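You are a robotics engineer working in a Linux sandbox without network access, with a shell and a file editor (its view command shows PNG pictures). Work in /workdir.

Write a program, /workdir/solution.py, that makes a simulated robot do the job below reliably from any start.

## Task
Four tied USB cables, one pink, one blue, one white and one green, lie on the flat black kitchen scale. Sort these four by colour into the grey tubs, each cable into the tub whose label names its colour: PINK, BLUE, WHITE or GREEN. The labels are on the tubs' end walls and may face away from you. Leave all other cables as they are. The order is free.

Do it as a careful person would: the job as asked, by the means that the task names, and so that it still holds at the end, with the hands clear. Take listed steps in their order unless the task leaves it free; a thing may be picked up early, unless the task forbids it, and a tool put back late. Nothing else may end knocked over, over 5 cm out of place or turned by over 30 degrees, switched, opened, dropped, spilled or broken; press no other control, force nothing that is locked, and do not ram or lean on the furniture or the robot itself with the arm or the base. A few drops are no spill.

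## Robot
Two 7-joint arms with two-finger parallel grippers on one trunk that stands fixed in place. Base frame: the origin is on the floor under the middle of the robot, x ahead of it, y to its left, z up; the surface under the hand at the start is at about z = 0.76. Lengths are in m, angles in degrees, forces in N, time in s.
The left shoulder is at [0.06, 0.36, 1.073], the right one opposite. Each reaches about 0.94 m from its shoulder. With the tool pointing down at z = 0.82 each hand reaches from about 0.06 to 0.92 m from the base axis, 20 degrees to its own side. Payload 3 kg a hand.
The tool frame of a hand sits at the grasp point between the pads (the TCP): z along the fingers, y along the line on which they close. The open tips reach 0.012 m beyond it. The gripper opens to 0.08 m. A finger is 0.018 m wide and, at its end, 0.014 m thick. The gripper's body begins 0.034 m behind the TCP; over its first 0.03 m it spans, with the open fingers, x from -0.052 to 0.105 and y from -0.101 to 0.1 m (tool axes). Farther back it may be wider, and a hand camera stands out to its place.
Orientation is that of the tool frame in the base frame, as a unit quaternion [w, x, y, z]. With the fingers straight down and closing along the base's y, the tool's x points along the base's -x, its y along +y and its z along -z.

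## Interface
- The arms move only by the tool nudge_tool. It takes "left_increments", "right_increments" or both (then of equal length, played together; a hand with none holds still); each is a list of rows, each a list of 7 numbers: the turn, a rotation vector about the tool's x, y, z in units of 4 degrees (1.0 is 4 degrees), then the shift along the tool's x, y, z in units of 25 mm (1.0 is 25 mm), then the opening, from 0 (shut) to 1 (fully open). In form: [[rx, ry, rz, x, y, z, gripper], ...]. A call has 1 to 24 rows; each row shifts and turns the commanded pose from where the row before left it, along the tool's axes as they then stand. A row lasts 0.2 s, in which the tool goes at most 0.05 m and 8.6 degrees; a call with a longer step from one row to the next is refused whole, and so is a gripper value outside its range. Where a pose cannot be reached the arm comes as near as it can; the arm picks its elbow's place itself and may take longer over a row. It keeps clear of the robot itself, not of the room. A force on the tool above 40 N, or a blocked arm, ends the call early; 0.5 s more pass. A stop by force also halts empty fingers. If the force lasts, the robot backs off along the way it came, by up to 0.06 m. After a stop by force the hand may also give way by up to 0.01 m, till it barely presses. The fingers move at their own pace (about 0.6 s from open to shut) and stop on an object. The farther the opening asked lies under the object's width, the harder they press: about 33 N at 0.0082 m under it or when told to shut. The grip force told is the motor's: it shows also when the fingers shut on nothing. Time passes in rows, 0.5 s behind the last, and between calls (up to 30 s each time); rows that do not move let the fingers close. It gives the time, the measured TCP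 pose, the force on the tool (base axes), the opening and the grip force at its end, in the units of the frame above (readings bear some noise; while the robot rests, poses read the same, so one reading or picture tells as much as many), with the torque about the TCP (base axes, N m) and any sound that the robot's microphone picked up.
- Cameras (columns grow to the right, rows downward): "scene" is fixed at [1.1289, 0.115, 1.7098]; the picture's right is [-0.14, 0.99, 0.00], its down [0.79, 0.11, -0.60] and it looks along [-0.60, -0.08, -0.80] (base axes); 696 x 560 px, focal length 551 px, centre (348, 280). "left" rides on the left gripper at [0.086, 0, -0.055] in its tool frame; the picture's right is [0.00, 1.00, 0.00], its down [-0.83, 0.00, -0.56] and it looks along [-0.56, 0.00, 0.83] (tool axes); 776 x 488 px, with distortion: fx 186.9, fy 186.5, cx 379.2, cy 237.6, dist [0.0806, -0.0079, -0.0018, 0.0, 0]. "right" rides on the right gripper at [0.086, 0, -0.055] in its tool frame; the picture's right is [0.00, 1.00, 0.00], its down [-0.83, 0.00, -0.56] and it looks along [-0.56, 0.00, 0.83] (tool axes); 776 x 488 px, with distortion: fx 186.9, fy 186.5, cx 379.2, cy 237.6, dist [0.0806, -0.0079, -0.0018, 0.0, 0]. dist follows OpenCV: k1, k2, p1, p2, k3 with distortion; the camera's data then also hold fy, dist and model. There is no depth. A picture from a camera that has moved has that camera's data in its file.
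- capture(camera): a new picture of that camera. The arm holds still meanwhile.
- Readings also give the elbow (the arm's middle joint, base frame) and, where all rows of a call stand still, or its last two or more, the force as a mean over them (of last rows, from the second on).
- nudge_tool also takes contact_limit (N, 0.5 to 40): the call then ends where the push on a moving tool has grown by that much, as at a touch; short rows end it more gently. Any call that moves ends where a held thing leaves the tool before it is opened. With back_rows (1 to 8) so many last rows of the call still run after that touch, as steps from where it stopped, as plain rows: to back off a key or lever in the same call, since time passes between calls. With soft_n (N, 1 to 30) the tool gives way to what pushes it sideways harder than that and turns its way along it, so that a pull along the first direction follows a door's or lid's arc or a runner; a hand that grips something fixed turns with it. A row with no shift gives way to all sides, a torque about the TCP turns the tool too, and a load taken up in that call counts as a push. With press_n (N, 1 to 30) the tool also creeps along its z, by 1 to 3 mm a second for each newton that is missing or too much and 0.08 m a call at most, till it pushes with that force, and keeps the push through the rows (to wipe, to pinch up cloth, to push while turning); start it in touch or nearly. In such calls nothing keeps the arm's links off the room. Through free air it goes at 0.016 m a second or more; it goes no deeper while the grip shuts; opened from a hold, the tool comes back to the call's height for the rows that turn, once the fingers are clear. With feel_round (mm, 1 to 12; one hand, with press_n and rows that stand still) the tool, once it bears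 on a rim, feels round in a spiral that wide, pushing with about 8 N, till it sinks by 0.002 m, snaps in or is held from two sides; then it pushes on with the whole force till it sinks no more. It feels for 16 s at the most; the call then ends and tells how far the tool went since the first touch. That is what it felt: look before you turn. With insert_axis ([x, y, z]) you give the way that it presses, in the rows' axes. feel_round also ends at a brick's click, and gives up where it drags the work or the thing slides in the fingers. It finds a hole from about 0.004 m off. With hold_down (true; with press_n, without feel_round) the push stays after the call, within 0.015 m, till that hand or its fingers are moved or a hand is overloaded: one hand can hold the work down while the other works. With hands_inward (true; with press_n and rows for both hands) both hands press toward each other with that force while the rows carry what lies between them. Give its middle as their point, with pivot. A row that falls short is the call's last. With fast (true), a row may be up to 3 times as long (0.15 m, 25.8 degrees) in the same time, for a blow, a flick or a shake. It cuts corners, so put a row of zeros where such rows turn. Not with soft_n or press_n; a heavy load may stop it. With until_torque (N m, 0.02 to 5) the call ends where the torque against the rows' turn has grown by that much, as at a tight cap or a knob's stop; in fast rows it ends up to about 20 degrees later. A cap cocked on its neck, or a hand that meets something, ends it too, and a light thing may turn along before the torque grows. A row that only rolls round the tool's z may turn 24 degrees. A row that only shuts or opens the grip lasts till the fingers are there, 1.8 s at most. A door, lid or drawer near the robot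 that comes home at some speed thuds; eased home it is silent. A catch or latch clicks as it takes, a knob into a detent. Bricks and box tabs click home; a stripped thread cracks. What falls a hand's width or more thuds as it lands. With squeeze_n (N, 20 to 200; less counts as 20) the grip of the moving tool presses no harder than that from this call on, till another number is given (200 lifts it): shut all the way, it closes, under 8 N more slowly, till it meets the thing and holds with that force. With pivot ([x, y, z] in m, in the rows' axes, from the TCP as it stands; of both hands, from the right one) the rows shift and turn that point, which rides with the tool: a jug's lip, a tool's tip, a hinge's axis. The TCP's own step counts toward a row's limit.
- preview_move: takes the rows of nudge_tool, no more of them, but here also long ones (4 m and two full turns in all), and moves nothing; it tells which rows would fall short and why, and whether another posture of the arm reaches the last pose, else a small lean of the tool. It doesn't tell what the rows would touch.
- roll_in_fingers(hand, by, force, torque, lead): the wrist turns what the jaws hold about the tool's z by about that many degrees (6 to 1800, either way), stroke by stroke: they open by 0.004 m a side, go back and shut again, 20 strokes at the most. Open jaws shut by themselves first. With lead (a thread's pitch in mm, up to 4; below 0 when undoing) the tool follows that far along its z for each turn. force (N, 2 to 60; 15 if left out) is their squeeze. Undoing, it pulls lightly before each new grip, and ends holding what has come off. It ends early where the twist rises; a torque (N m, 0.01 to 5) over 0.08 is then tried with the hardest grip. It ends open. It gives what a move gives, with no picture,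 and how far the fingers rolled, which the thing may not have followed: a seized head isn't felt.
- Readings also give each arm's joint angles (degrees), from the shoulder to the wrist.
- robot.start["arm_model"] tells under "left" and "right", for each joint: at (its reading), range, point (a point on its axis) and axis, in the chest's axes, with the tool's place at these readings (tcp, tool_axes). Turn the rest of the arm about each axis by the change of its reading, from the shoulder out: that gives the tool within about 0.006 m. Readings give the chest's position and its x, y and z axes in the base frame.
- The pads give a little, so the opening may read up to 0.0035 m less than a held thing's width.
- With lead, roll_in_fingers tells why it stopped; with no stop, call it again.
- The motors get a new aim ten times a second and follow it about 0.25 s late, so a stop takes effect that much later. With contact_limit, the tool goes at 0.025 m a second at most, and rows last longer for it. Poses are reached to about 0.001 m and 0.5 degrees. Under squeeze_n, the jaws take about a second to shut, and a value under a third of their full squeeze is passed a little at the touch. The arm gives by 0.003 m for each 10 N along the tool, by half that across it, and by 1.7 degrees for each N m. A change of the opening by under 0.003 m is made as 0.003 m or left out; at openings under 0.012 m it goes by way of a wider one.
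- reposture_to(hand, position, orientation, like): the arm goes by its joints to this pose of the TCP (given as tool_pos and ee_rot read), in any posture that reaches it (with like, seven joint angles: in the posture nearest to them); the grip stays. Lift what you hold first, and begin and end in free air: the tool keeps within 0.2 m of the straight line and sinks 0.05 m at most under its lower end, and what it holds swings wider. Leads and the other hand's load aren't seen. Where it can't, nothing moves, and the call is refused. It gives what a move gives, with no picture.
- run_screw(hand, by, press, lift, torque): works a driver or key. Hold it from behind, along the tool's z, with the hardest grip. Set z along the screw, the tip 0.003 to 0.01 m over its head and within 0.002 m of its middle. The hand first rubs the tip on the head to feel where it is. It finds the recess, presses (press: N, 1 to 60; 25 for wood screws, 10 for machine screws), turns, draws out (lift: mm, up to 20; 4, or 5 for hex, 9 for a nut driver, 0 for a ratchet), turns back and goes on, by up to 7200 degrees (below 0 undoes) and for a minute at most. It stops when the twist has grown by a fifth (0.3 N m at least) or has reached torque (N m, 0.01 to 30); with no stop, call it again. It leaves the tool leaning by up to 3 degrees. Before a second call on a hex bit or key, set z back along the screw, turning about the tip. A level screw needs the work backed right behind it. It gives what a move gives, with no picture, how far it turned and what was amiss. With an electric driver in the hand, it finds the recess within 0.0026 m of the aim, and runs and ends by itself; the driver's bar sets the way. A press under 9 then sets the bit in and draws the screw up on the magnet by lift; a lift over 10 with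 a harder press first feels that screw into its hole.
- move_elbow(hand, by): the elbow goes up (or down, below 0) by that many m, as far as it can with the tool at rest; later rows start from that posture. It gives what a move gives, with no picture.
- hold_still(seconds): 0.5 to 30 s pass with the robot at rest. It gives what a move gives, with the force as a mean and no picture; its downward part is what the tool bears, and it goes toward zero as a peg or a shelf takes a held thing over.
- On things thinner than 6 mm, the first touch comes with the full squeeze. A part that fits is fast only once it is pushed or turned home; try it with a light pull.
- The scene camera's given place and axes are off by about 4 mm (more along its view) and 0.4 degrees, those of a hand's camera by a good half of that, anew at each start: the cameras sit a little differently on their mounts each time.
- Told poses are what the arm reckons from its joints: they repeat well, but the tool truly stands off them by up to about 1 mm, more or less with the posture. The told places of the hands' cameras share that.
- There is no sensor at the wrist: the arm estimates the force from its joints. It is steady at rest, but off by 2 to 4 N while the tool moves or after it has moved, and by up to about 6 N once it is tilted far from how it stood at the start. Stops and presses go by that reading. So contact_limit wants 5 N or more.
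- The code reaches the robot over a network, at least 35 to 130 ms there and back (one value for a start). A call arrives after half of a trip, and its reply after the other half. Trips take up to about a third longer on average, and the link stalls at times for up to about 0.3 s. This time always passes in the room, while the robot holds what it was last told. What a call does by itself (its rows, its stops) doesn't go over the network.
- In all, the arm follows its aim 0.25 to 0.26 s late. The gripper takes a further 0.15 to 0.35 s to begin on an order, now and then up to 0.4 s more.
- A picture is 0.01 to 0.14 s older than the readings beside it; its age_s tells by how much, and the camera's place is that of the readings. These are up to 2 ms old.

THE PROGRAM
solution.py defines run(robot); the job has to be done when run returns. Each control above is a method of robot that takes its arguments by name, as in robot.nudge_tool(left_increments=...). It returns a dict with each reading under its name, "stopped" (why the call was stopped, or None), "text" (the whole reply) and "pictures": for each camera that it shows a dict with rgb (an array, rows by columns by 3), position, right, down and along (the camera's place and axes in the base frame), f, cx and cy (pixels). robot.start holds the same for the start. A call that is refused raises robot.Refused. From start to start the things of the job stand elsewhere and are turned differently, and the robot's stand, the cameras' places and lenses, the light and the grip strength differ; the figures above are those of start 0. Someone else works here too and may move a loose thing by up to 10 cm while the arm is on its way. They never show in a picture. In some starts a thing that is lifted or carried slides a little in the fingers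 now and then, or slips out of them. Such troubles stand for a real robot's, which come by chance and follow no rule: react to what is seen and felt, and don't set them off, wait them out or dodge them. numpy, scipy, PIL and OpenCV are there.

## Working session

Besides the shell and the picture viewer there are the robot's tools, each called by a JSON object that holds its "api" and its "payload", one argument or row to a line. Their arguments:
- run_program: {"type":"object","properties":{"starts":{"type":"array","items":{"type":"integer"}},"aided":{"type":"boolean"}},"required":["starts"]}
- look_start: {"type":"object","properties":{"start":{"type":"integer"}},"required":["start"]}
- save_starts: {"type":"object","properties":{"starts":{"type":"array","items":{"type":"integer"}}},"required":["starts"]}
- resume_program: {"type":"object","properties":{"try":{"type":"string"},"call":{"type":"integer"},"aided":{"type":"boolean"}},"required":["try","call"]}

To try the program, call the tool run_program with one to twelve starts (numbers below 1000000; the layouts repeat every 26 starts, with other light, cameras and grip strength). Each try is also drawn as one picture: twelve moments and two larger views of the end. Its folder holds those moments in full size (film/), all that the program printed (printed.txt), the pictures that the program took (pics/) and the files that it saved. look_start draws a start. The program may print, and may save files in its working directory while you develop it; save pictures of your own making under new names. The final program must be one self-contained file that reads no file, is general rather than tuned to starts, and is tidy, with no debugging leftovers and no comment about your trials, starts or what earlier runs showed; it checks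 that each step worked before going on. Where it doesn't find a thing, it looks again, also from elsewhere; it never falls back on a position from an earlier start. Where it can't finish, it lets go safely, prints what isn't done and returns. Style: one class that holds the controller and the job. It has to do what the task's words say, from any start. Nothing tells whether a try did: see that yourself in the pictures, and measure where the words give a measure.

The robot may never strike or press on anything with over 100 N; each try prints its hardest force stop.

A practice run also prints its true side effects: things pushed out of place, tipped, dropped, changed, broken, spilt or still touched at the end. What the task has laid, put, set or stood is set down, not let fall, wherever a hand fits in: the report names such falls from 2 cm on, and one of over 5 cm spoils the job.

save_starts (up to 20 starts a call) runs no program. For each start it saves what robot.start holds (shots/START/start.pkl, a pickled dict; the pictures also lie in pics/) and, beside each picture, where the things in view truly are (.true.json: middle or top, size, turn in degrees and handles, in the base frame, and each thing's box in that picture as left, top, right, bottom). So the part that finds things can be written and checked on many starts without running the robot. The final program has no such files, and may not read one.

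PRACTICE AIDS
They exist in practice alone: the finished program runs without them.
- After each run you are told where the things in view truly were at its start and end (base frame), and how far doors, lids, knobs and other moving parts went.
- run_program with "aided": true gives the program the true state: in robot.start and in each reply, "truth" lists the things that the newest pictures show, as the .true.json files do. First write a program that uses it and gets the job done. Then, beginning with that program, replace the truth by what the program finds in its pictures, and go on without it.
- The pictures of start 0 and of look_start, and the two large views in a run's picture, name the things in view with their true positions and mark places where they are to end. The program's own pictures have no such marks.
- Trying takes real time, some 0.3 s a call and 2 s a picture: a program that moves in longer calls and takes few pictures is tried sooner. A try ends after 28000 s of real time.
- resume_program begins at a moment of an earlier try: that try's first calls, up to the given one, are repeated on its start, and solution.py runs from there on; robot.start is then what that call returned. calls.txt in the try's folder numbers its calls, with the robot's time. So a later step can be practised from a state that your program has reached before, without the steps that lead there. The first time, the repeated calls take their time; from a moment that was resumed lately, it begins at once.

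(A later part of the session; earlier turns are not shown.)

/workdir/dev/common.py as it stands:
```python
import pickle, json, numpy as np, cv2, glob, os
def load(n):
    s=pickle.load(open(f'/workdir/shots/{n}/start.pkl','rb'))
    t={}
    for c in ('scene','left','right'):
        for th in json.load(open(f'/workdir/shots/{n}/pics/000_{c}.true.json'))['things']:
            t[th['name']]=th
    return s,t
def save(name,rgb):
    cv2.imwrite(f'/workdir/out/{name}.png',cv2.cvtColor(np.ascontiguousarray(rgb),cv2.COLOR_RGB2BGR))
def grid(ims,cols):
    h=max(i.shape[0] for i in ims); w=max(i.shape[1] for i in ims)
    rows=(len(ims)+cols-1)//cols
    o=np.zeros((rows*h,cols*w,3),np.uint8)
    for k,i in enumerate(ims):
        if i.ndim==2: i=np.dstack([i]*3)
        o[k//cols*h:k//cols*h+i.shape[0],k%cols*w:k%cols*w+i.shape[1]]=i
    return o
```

```bash
cd /workdir/runs/003_start0; ls . pics film; grep -E "err|dict_keys" printed.txt | cut -c1-260; cd ../../dev; python3 -c "
from common import *
fs=sorted(glob.glob('../runs/003_start0/pics/*left.png'))
print(fs)
save('z',grid([cv2.imread(f)[...,::-1] for f in fs[1:7]],2))
"
```

```text
.:
calls.txt
film
film.png
pics
printed.txt
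solution.py

film:
00_0s.png
01_11s.png
02_14s.png
03_26s.png
04_32s.png
05_40s.png
06_45s.png
07_53s.png
08_58s.png
09_70s.png
10_73s.png
11_83s.png

pics:
000_left.json
000_left.png
000_right.json
000_right.png
000_scene.json
000_scene.png
002_left.json
002_left.png
005_left.json
005_left.png
007_left.json
007_left.png
010_left.json
010_left.png
013_left.json
013_left.png
015_left.json
015_left.png
016_scene.json
016_scene.png
022_left.json
022_left.png
026_right.json
026_right.png
028_right.json
028_right.png
030_right.json
030_right.png
033_right.json
033_right.png
036_right.json
036_right.png
038_right.json
038_right.png
039_scene.json
039_scene.png
044_right.json
044_right.png
049_left.json
049_left.png
051_left.json
051_left.png
053_left.json
053_left.png
056_left.json
056_left.png
059_left.json
059_left.png
061_left.json
061_left.png
062_scene.json
062_scene.png
068_left.json
068_left.png
072_right.json
072_right.png
074_right.json
074_right.png
076_right.json
076_right.png
079_right.json
079_right.png
082_right.json
082_right.png
084_right.json
084_right.png
085_scene.json
085_scene.png
091_right.json
091_right.png
<class 'list'> dict_keys(['stopped', 'text', 'time_s', 'left_tool_pos', 'left_ee_rot', 'left_contact_force', 'left_moment', 'left_opening', 'left_grip_force', 'left_joint angles', 'left_elbow', 'right_tool_pos', 'right_ee_rot', 'right_contact_force', 'right_mo
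left err [ 0.   0.7 -0.1] 0.26 None [58.6, 21.8, -23.2, 114.8, 11.8, 45.8, 118.6] 0.04 [1.9, 0.4, -2.0] pics [] t 3.9
dict_keys(['stopped', 'text', 'taken', 'truth', 'pictures']) taken
left err [0.3 0.2 0.4] 0.37 None [58.3, 29.6, -22.1, 115.4, 17.6, 37.8, 114.7] 0.04 [0.0, 0.3, -0.7] pics [] t 5.2
left err [-0.1  0.1  0. ] 0.23 None [59.9, 35.2, -23.2, 114.2, 22.8, 35.1, 111.6] 0.04 [1.2, -0.7, -0.1] pics [] t 6.2
left err [ 0.3 -0.7  0.6] 0.26 None [58.7, 37.4, -21.9, 113.2, 24.0, 34.1, 110.7] 0.04 [1.9, 1.6, -2.3] pics [] t 8.3
left err [-0.1 -0.2 -0.1] 0.08 None [58.7, 37.3, -21.8, 113.6, 24.2, 33.4, 110.6] 0.0186 [0.7, 0.6, -2.1] pics [] t 9.6
left err [-0.6  0.3 -0.4] 0.0 None [61.2, 30.3, -25.1, 115.3, 20.2, 38.6, 113.1] 0.0186 [0.5, -0.4, -2.4] pics [] t 10.6
left err [ 0.1  0.1 -2.2] 0.28 None [41.2, 39.3, -48.5, 114.9, 42.2, 45.3, 116.4] 0.0186 [2.3, 0.0, -1.2] pics [] t 13.5
left err [ 0.4 -0.1  0.6] 0.25 None [36.8, 45.1, -42.3, 113.3, 47.5, 40.4, 113.4] 0.0186 [0.4, 0.7, -0.4] pics [] t 14.6
left err [0.8 0.3 4.9] 0.25 stopped in row 1 (left hand): the force on the tool changed by as much as was asked; the commanded pose now lies on the row's line, as far along as the tool got [35.8, 46.8, -41.1, 112.3, 48.2, 39.9, 113.2] 0.0186 [1.5, 0.1, -0.9] p
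left err [-0.5 -0.2 -0.3] 0.43 None [35.9, 46.6, -41.0, 112.7, 48.6, 39.3, 113.3] 0.0397 [0.9, -1.5, -0.1] pics [] t 17.4
left err [-0.5  0.1 -0.1] 0.23 None [50.1, 38.0, -59.5, 115.2, 42.6, 51.6, 116.2] 0.0397 [-0.8, -0.1, -0.8] pics [] t 18.8
left err [ 0.9 -0.1  1.2] 0.54 None [61.1, -6.6, -53.6, 134.1, -7.2, 50.2, 12.0] 0.0397 [1.8, -0.4, 0.0] pics [] t 23.2
right err [-0.5  0.8  0.8] 0.4 None [28.5, 44.6, 0.7, 74.2, -0.8, 61.5, 119.6] 0.04 [1.0, -0.2, 0.8] pics [] t 26.2
right err [ 1.  -0.4 -0.4] 0.48 None [31.7, 50.1, -3.9, 75.6, 4.0, 53.9, 116.7] 0.04 [0.5, 0.4, 1.3] pics [] t 27.3
right err [-0.2  0.  -0.3] 0.18 None [34.0, 54.3, -7.0, 74.4, 7.1, 51.8, 115.4] 0.04 [0.7, 0.9, -0.4] pics [] t 28.3
right err [-0.1  0.   0.3] 0.18 None [34.0, 56.1, -6.9, 73.8, 7.2, 50.6, 115.4] 0.04 [0.4, 0.5, 1.1] pics [] t 29.6
right err [0.2 0.4 0.1] 0.33 None [33.7, 56.1, -6.6, 73.9, 7.5, 50.3, 115.1] 0.0192 [0.6, -0.3, 1.2] pics [] t 30.9
right err [-0.5  0.1 -0.8] 0.14 None [34.4, 50.3, -7.5, 75.5, 6.9, 54.7, 115.5] 0.0192 [1.3, 0.5, -0.8] pics [] t 31.9
right err [-1.4  0.4  0.6] 0.51 None [12.7, 21.9, -12.8, 126.2, 9.3, 32.5, 78.2] 0.0192 [0.6, 1.5, -0.7] pics [] t 34.5
right err [ 0.2 -0.4  0.4] 0.43 None [11.4, 30.3, -11.0, 124.3, 11.6, 26.5, 76.4] 0.0192 [1.2, 0.1, 1.1] pics [] t 35.7
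right err [-0.3 -0.5  7. ] 0.28 stopped in row 1 (right hand): the force on the tool changed by as much as was asked; the commanded pose now lies on the row's line, as far along as the tool got [10.6, 31.7, -10.2, 123.9, 12.5, 25.6, 75.5] 0.0192 [0.9, 0.1, 0.4
right err [-0.1  0.   0. ] 0.34 None [10.5, 31.6, -10.0, 124.3, 12.7, 24.8, 75.3] 0.0402 [0.6, 0.6, 0.9] pics [] t 38.3
right err [ 0.7  0.5 -0.2] 0.13 None [14.2, 16.3, -14.7, 125.4, 6.6, 39.0, 79.8] 0.0402 [0.5, 0.7, -0.9] pics [] t 39.6
right err [ 0.4 -0.1 -0.3] 0.43 None [14.4, -4.0, -7.3, 134.6, -1.0, 49.3, 7.4] 0.0402 [0.8, 0.5, 0.1] pics [] t 42.5
left err [-0.3  0.8 -0.2] 0.2 None [59.2, 30.3, -28.5, 103.5, 18.1, 50.9, -67.8] 0.0397 [-0.1, 1.1, -0.7] pics [] t 45.4
left err [ 0.8 -0.2  0.2] 0.11 None [56.2, 36.9, -24.6, 103.7, 21.3, 44.0, -69.5] 0.0397 [0.8, -0.2, -1.1] pics [] t 46.6
left err [-0.5 -0.4  0.3] 0.11 None [54.4, 41.0, -22.2, 103.2, 22.8, 40.2, -70.5] 0.0397 [1.6, -0.8, -1.3] pics [] t 47.6
left err [ 0.2  0.4 -0.8] 0.11 None [54.9, 43.5, -22.6, 102.4, 24.9, 39.1, -71.7] 0.0397 [0.6, -0.5, -1.7] pics [] t 49.0
left err [ 0.   0.  -0.1] 0.2 None [54.9, 43.5, -22.6, 102.4, 25.0, 39.1, -71.7] 0.0184 [0.6, -0.4, -1.5] pics [] t 50.2
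left err [ 0.1 -0.5  0.6] 0.46 None [56.7, 36.8, -25.0, 104.0, 20.9, 43.7, -69.1] 0.0184 [0.7, 0.5, -2.0] pics [] t 51.3
left err [-0.7 -0.7 -0.4] 0.46 None [40.0, 31.2, -28.4, 115.0, 23.1, 39.2, -96.8] 0.0184 [0.3, 0.0, -2.4] pics [] t 53.1
left err [ 0.4  0.2 -0.7] 0.63 None [36.0, 38.3, -23.6, 113.1, 26.3, 33.9, -99.8] 0.0184 [-0.9, 0.3, -1.9] pics [] t 54.2
left err [0.5 1.4 5.6] 0.18 stopped in row 1 (left hand): the force on the tool changed by as much as was asked; the commanded pose now lies on the row's line, as far along as the tool got [35.2, 39.7, -22.7, 112.7, 26.9, 32.8, -99.8] 0.0184 [-0.2, 0.8, -2.3] 
left err [-0.5 -1.2 -0.1] 0.18 None [35.3, 39.6, -22.7, 112.8, 26.8, 32.8, -99.6] 0.0402 [0.7, 0.8, -1.7] pics [] t 56.9
left err [-0.5  1.8 -0.4] 0.53 None [40.9, 25.2, -30.2, 115.3, 17.9, 43.9, -93.5] 0.0402 [1.3, 0.0, -1.8] pics [] t 58.3
left err [0.4 0.7 0.5] 0.28 None [51.9, -5.6, -44.7, 134.4, -5.0, 49.8, 10.4] 0.0402 [1.7, 0.4, -2.1] pics [] t 61.6
right err [0.4 0.2 0.6] 0.2 None [22.8, 35.6, 10.1, 90.4, -7.1, 54.7, -55.0] 0.0402 [1.1, -0.4, 0.0] pics [] t 64.5
right err [ 0.  -0.6  0.7] 0.26 None [23.2, 41.5, 9.5, 91.5, -8.2, 47.5, -54.1] 0.0402 [0.4, 0.0, 0.6] pics [] t 65.6
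right err [0.  0.6 0.2] 0.26 None [23.9, 45.9, 8.7, 90.4, -9.3, 44.5, -53.3] 0.0402 [-0.3, 0.6, 0.2] pics [] t 66.6
right err [-0.2 -0.6 -1.4] 0.26 None [23.9, 47.9, 8.5, 90.0, -9.7, 43.0, -53.2] 0.0402 [0.4, -0.3, 1.1] pics [] t 68.0
right err [ 0.1 -0.1  0.1] 0.32 None [23.6, 47.8, 8.8, 90.2, -9.3, 42.6, -53.6] 0.0181 [0.2, 0.4, 1.0] pics [] t 69.2
right err [0.  0.1 0.4] 0.28 None [23.1, 41.9, 9.7, 90.9, -8.8, 48.3, -53.7] 0.0181 [0.4, 1.3, 0.3] pics [] t 70.4
right err [-0.5  0.7 -0.6] 0.27 None [-5.6, 32.6, 21.2, 110.2, -17.5, 40.2, -137.8] 0.0181 [1.1, 1.0, -0.7] pics [] t 73.0
right err [ 0.2 -0.9  0. ] 0.36 None [-3.9, 39.6, 18.7, 108.5, -20.7, 35.4, -136.3] 0.0181 [0.5, 1.0, -0.1] pics [] t 74.3
right err [0.3 0.1 5.4] 0.28 stopped in row 1 (right hand): the force on the tool changed by as much as was asked; the commanded pose now lies on the row's line, as far along as the tool got [-3.5, 41.2, 18.2, 107.9, -21.4, 34.3, -135.9] 0.0181 [1.1, 1.8, 1.0]
right err [0. 0. 0.] 0.24 None [-3.4, 41.2, 18.2, 107.9, -21.3, 34.3, -135.4] 0.04 [0.8, 1.8, 0.2] pics [] t 77.0
right err [-0.9 -0.6 -1. ] 0.49 None [-8.0, 27.3, 24.1, 110.5, -15.4, 44.9, -139.1] 0.04 [0.8, 1.1, 0.6] pics [] t 78.4
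right err [1.  0.2 0.3] 0.43 None [-2.6, -4.0, 9.6, 134.5, 0.9, 49.3, 5.9] 0.04 [0.9, 0.4, 0.4] pics [] t 83.4
['../runs/003_start0/pics/000_left.png', '../runs/003_start0/pics/002_left.png', '../runs/003_start0/pics/005_left.png', '../runs/003_start0/pics/007_left.png', '../runs/003_start0/pics/010_left.png', '../runs/003_start0/pics/013_left.png', '../runs/003_start0/pics/015_left.png', '../runs/003_start0/pics/022_left.png', '../runs/003_start0/pics/049_left.png', '../runs/003_start0/pics/051_left.png', '../runs/003_start0/pics/053_left.png', '../runs/003_start0/pics/056_left.png', '../runs/003_start0/pics/059_left.png', '../runs/003_start0/pics/061_left.png', '../runs/003_start0/pics/068_left.png']
```

View /workdir/out/z.png

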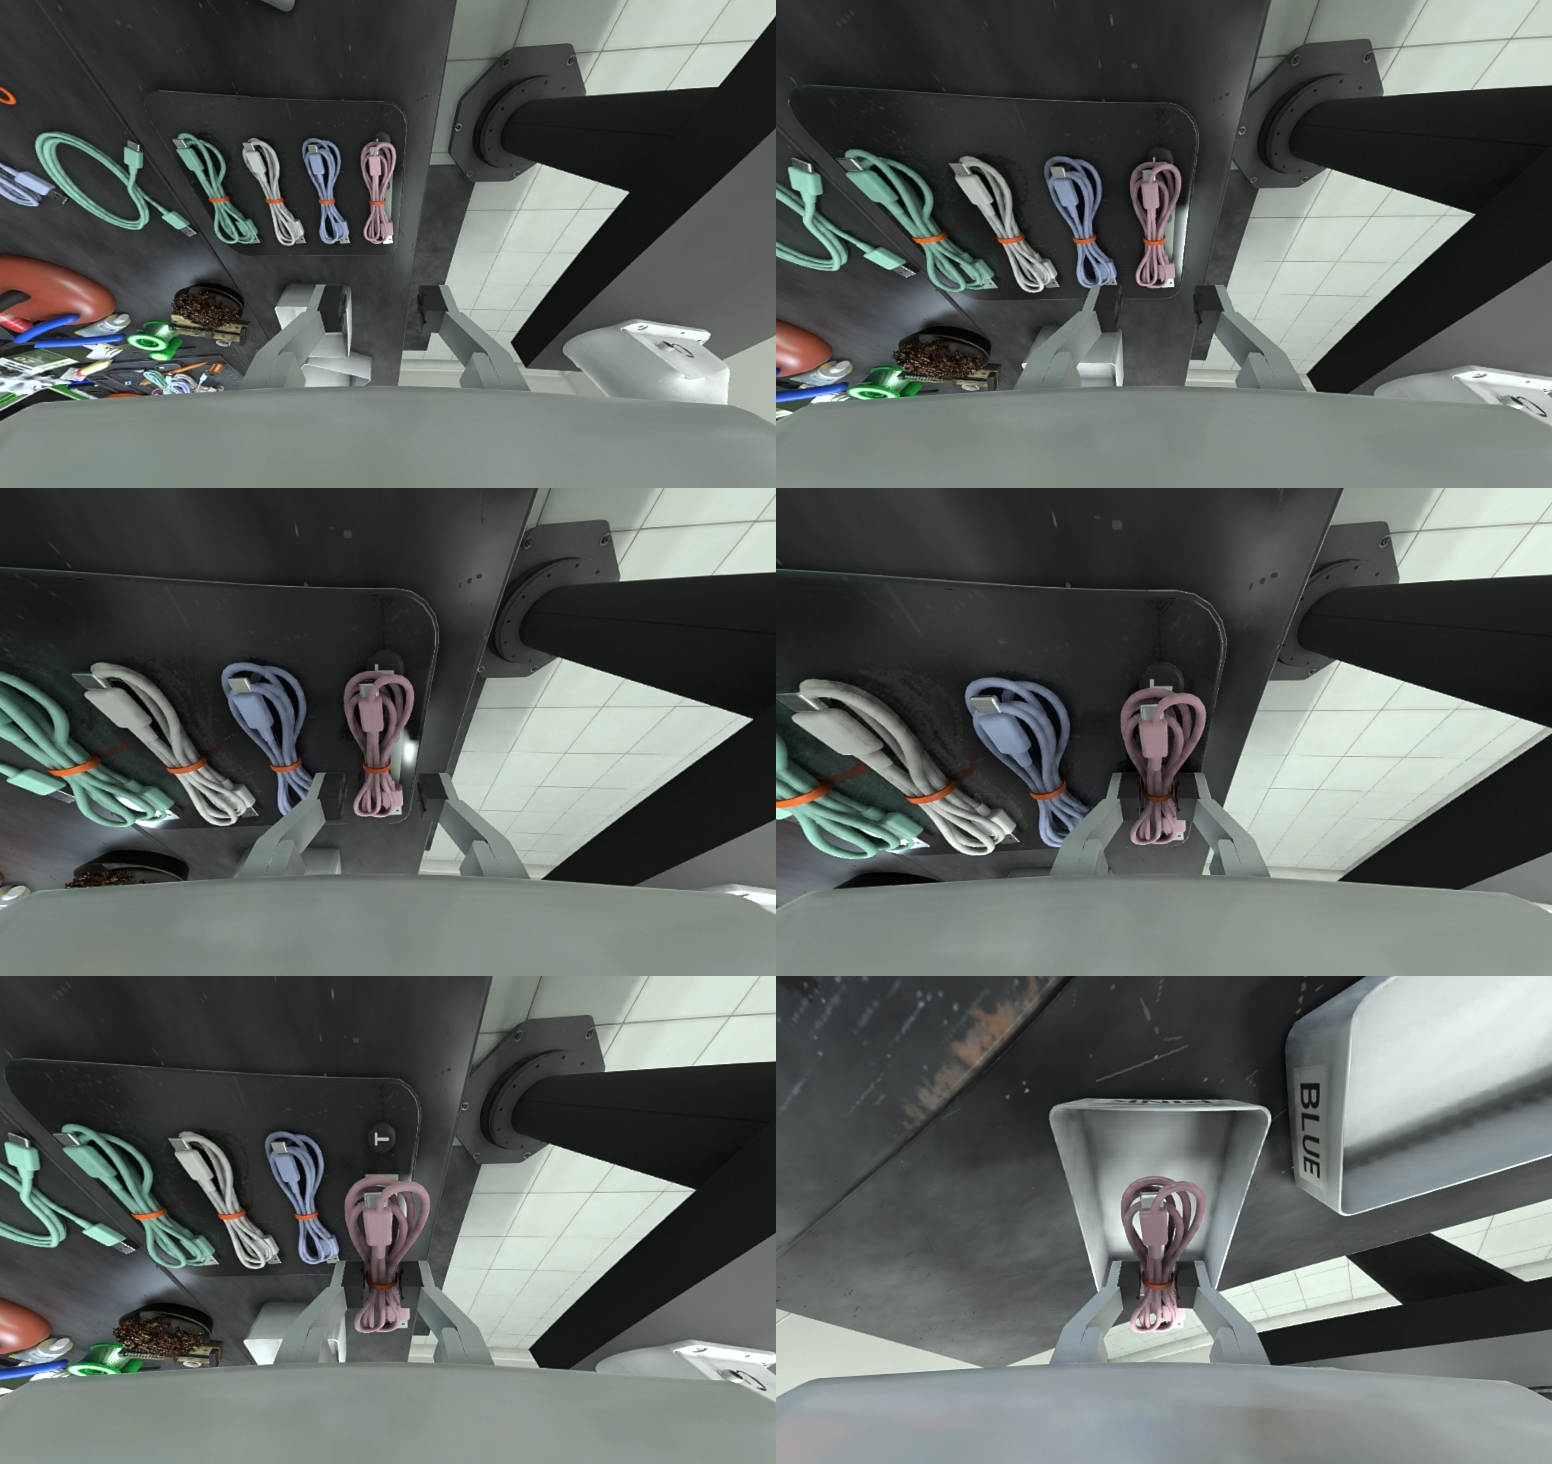

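View /workdir/runs/003_start0/film.png

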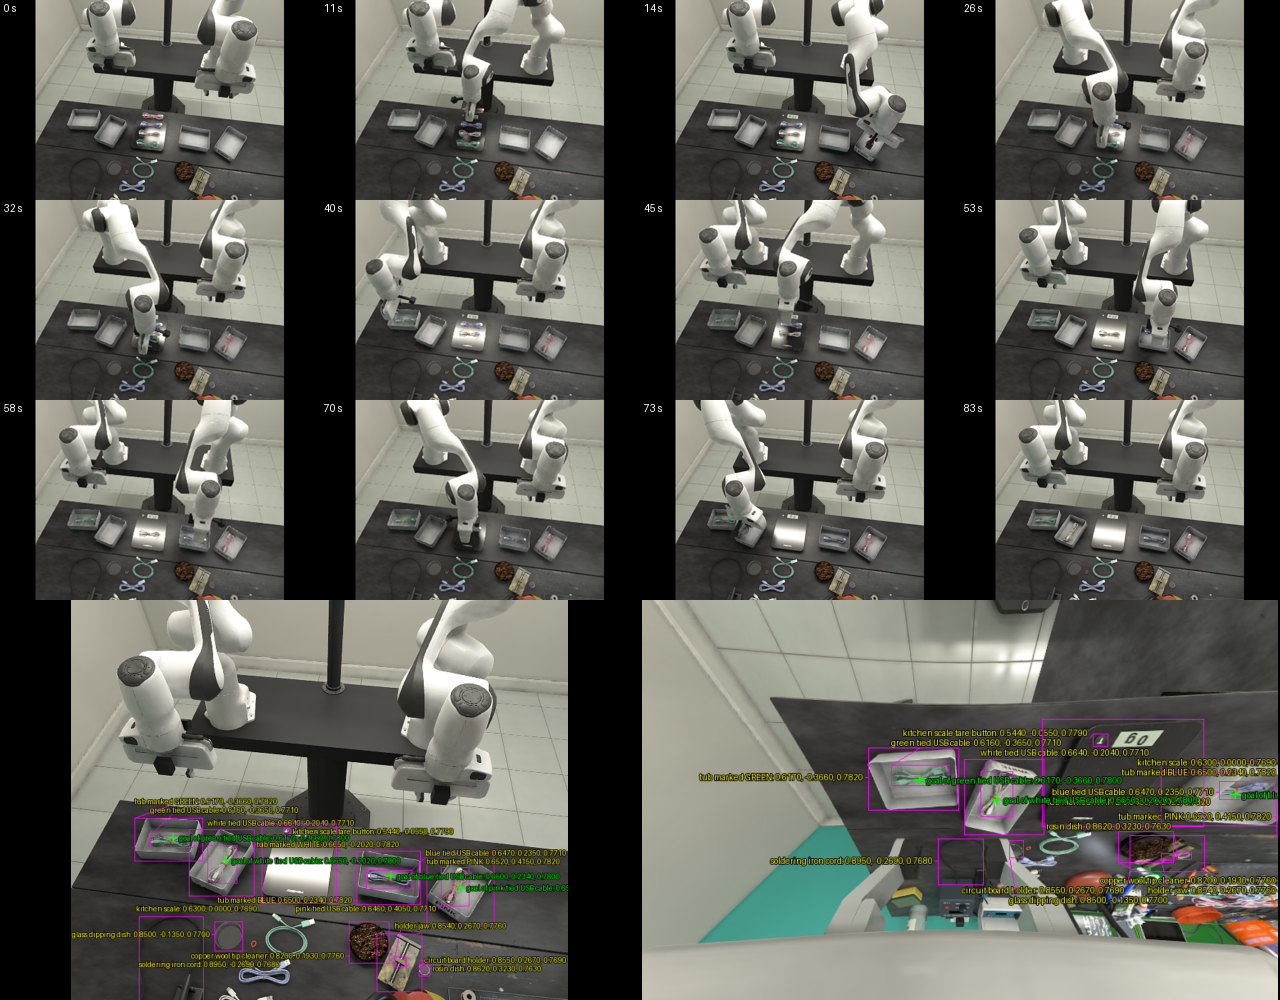

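```bash
cd /workdir/dev; cat > v0.py <<'E'
import numpy as np, cv2
def project(pic, pts):
    d = np.asarray(pts, np.float32) - np.float32(pic['position'])
    depth = d @ np.float32(pic['along'])
    z = np.maximum(depth, 1e-3)
    x, y = d @ np.float32(pic['right']) / z, d @ np.float32(pic['down']) / z
    k1, k2, p1, p2, k3 = map(float,pic.get('dist', np.zeros(5)))
    r2 = np.minimum(x * x + y * y, 6)
    g = 1 + r2 * (k1 + r2 * (k2 + r2 * k3))
    u = pic['f'] * (x * g + 2 * p1 * x * y + p2 * (r2 + 2 * x * x)) + pic['cx'] - .5
    v = pic.get('fy', pic['f']) * (y * g + p1 * (r2 + 2 * y * y) + 2 * p2 * x * y) + pic['cy'] - .5
    return u, v
def top(pic, x0,x1,y0,y1,z,res):
    X,Y=np.meshgrid(np.arange(x0,x1,res),np.arange(y0,y1,res),indexing='ij')
    u,v=project(pic,np.dstack([X,Y,np.full_like(X,z)]))
    return cv2.remap(pic['rgb'],u,v,cv2.INTER_LINEAR)
E
python3 -c "
from common import *; from v0 import *
ims=[]
for n in range(0,26,2):
    s,t=load(n); c=t['kitchen scale']['centre']
    for k in ('scene','left','right'):
        ims.append(top(s['pictures'][k],c[0]-.125,c[0]+.125,c[1]-.09,c[1]+.09,0.79,0.001))
save('z',grid(ims,9))
"
```

```text
(no output)
```

View /workdir/out/z.png

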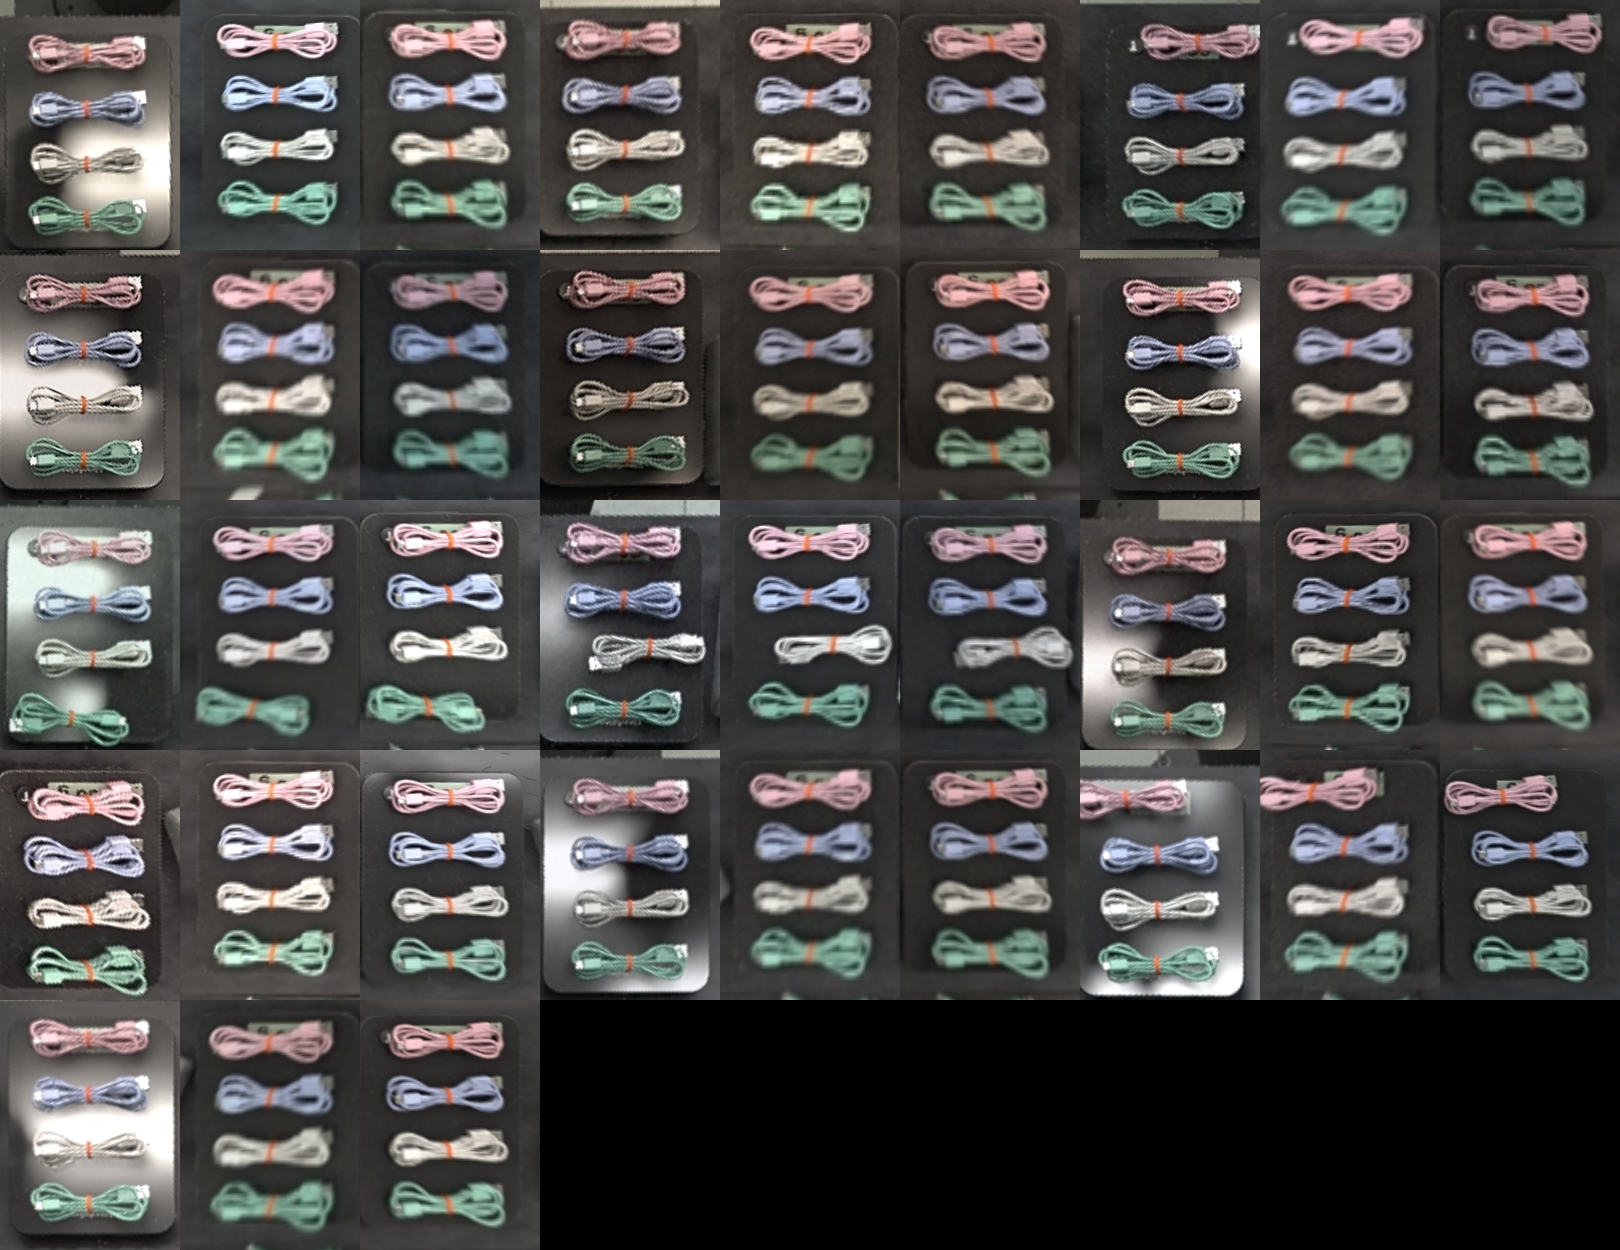

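```bash
cat > /workdir/solution.py <<'E'
import numpy as np, pickle, cv2
from scipy.spatial.transform import Rotation as Rot

def down(yaw):
    return Rot.from_euler('z', yaw, degrees=True) * Rot.from_quat([0, 1, 0, 0])
def unit(a): return np.array([np.cos(np.radians(a)), np.sin(np.radians(a)), 0])
RANGE = {'left': (-200, 60), 'right': (-60, 200)}
class J:
    def __init__(s, robot):
        s.r = robot; s.last = robot.start; s.grip = {'left': 1.0, 'right': 1.0}; s.log = []
        s.yaw = {'left': 0., 'right': 0.}
        s.T = {t['name']: t for t in robot.start['truth']}
    def pose(s, h):
        q = s.last[h + '_ee_rot']
        return np.array(s.last[h + '_tool_pos']), Rot.from_quat([q[1], q[2], q[3], q[0]])
    def move(s, h, p, yaw, grip=None, step=0.04, **kw):
        if grip is not None: s.grip[h] = grip
        p = np.array(p, float)
        p0, R0 = s.pose(h)
        x = R0.apply([-1, 0, 0]); y0 = np.degrees(np.arctan2(x[1], x[0])); mid = np.mean(RANGE[h]); y0 = (y0 - mid + 180) % 360 - 180 + mid
        n = max(1, int(np.ceil(max(np.linalg.norm(p - p0) / step, abs(yaw - y0) / 8))))
        rows = []; Ri = R0
        for i in range(n):
            Rn = down(y0 + (yaw - y0) * (i + 1) / n)
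            rows.append([*((Ri.inv() * Rn).as_rotvec(degrees=True) / 4), *(Ri.inv().apply((p - p0) / n) / 0.025), s.grip[h]]); Ri = Rn
        s.yaw[h] = yaw
        for i in range(0, n, 24):
            s.last = s.r.nudge_tool(**{h + '_increments': [[float(x) for x in r] for r in rows[i:i + 24]]}, **kw)
            if s.last['stopped']: break
        p1, R1 = s.pose(h)
        e = np.linalg.norm(p1 - p); a = np.degrees((R1.inv() * down(yaw)).magnitude())
        if (e > 0.003 or a > 1.5 or s.last['stopped']) and not kw:
            print('!!', h, p, round(yaw), 'err', np.round((p1 - p) * 1000, 1), round(a, 2), s.last['stopped'], s.last[h + '_joint angles'], s.last[h + '_opening'], 't', s.last['time_s'], '|', s.last['text'].split('chest axes')[-1][50:])
    def cap(s, c, tag):
        r = s.r.capture(camera=c)
        for t in r['truth']:
            o = s.T.get(t['name'])
            if o and 'tub' in t['name'] and np.linalg.norm(np.subtract(o['centre'], t['centre'])) > 0.003: print('!! moved', t['name'], o['centre'], o['yaw'], t['centre'], t['yaw'], tag, s.last['time_s'])
            if o and ' tied' in t['name'] and tag[1] == t['name'].split()[0] and tag[0] in ('hover', 'near') and np.linalg.norm(np.subtract(o['centre'], t['centre'])) > 0.003: print('!! moved', t['name'], o['centre'], o['yaw'], t['centre'], t['yaw'], t['tilt'], tag, s.last['time_s'])
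            s.T[t['name']] = t
        p = dict(r['pictures'][c]); p['rgb'] = cv2.imencode('.png', p['rgb'])[1]
        s.log.append(dict(tag=tag, cam=c, pic=p, truth=dict(s.T), seen=[t['name'] for t in r['truth']], read={k: v for k, v in s.last.items() if k not in ('pictures', 'truth')}))
    def near_yaw(s, h, a, period=180):
        lo, hi = RANGE[h]
        c = [a + k * period for k in range(-4, 5)]
        return min(c, key=lambda y: 10 * max(lo - y, y - hi, 0) + abs(y - s.yaw[h]))

def run(robot):
    j = J(robot); T = j.T
    try:
        for h, cols in (('left', ('pink', 'blue')), ('right', ('green', 'white'))):
            for col in cols:
                tub = T['tub marked ' + col.upper()]
                a = tub['yaw'] - 90
                yaw = np.clip(j.near_yaw(h, a + 180, 360), *RANGE[h])
                cam = np.array(tub['centre']) + unit(a) * 0.135; cam[2] = 0.905
                j.move(h, cam + 0.086 * unit(yaw) - [0, 0, 0.055], yaw); j.cap(h, ('label', col))
            for col in cols:
                name = col + ' tied USB cable'
                for attempt in range(4):
                    cb = T[name]; c = np.array(cb['centre']); yaw = j.near_yaw(h, cb['yaw'])
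                    j.move(h, [*(c + 0.05 * unit(yaw))[:2], 0.89], yaw, 0.5); j.cap(h, ('hover', col))
                    cb = T[name]; c = np.array(cb['centre']); yaw = j.near_yaw(h, cb['yaw'])
                    j.move(h, [c[0], c[1], 0.835], yaw, 0.5); j.cap(h, ('near', col))
                    if np.linalg.norm(c - T[name]['centre']) > 0.003: continue
                    j.move(h, c + [0, 0, 0.008], yaw, 0.5, contact_limit=8)
                    j.move(h, j.pose(h)[0], yaw, 0.0)
                    o = j.last[h + '_opening']
                    j.move(h, [c[0], c[1], 0.85], yaw)
                    held = lambda: j.last[h + '_opening'] > 0.008 and not j.last['stopped']
                    if held():
                        tub = T['tub marked ' + col.upper()]; tc = tub['centre']; yaw = j.near_yaw(h, tub['yaw'] + 90)
                        j.move(h, [tc[0], tc[1], 0.85], yaw)
                    if held():
                        j.cap(h, ('overtub', col))
                        rel = j.pose(h)[1].inv().apply(np.array(T[name]['centre']) - j.pose(h)[0])
                        if np.linalg.norm(rel - [0, 0, .008]) > 0.003 or T[name]['tilt'] > 3: print('!! slid', col, o, j.last[h + '_opening'], rel.round(4), T[name]['tilt'])
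                        tub = T['tub marked ' + col.upper()]; tc = tub['centre']; yaw = j.near_yaw(h, tub['yaw'] + 90)
                        j.move(h, [tc[0], tc[1], 0.85], yaw)
                    if held(): j.move(h, [tc[0], tc[1], 0.79], yaw)
                    if held():
                        j.move(h, [tc[0], tc[1], 0.774], yaw, contact_limit=6)
                        j.move(h, j.pose(h)[0], yaw, 0.45)
                        j.move(h, [tc[0], tc[1], 0.87], yaw); j.cap(h, ('placed', col))
                        break
                    p = j.pose(h)[0]
                    j.move(h, [p[0], p[1], 0.95], j.yaw[h], 0.5); j.cap(h, ('lost', col)); j.cap('scene', ('lost', col))
                    print('!! lost', col, p, T[name]['centre'], T[name]['yaw'], T[name]['tilt'])
            p = j.pose(h)[0]
            j.move(h, [p[0], p[1], 0.95], j.yaw[h])
            j.move(h, [0.55, 0.3 if h == 'left' else -0.3, 1.03], 0); j.cap(h, ('end', ''))
        j.cap('scene', ('end', ''))
    finally:
        pickle.dump(j.log, open('log.pkl', 'wb'))
E
```

```text
(no output)
```

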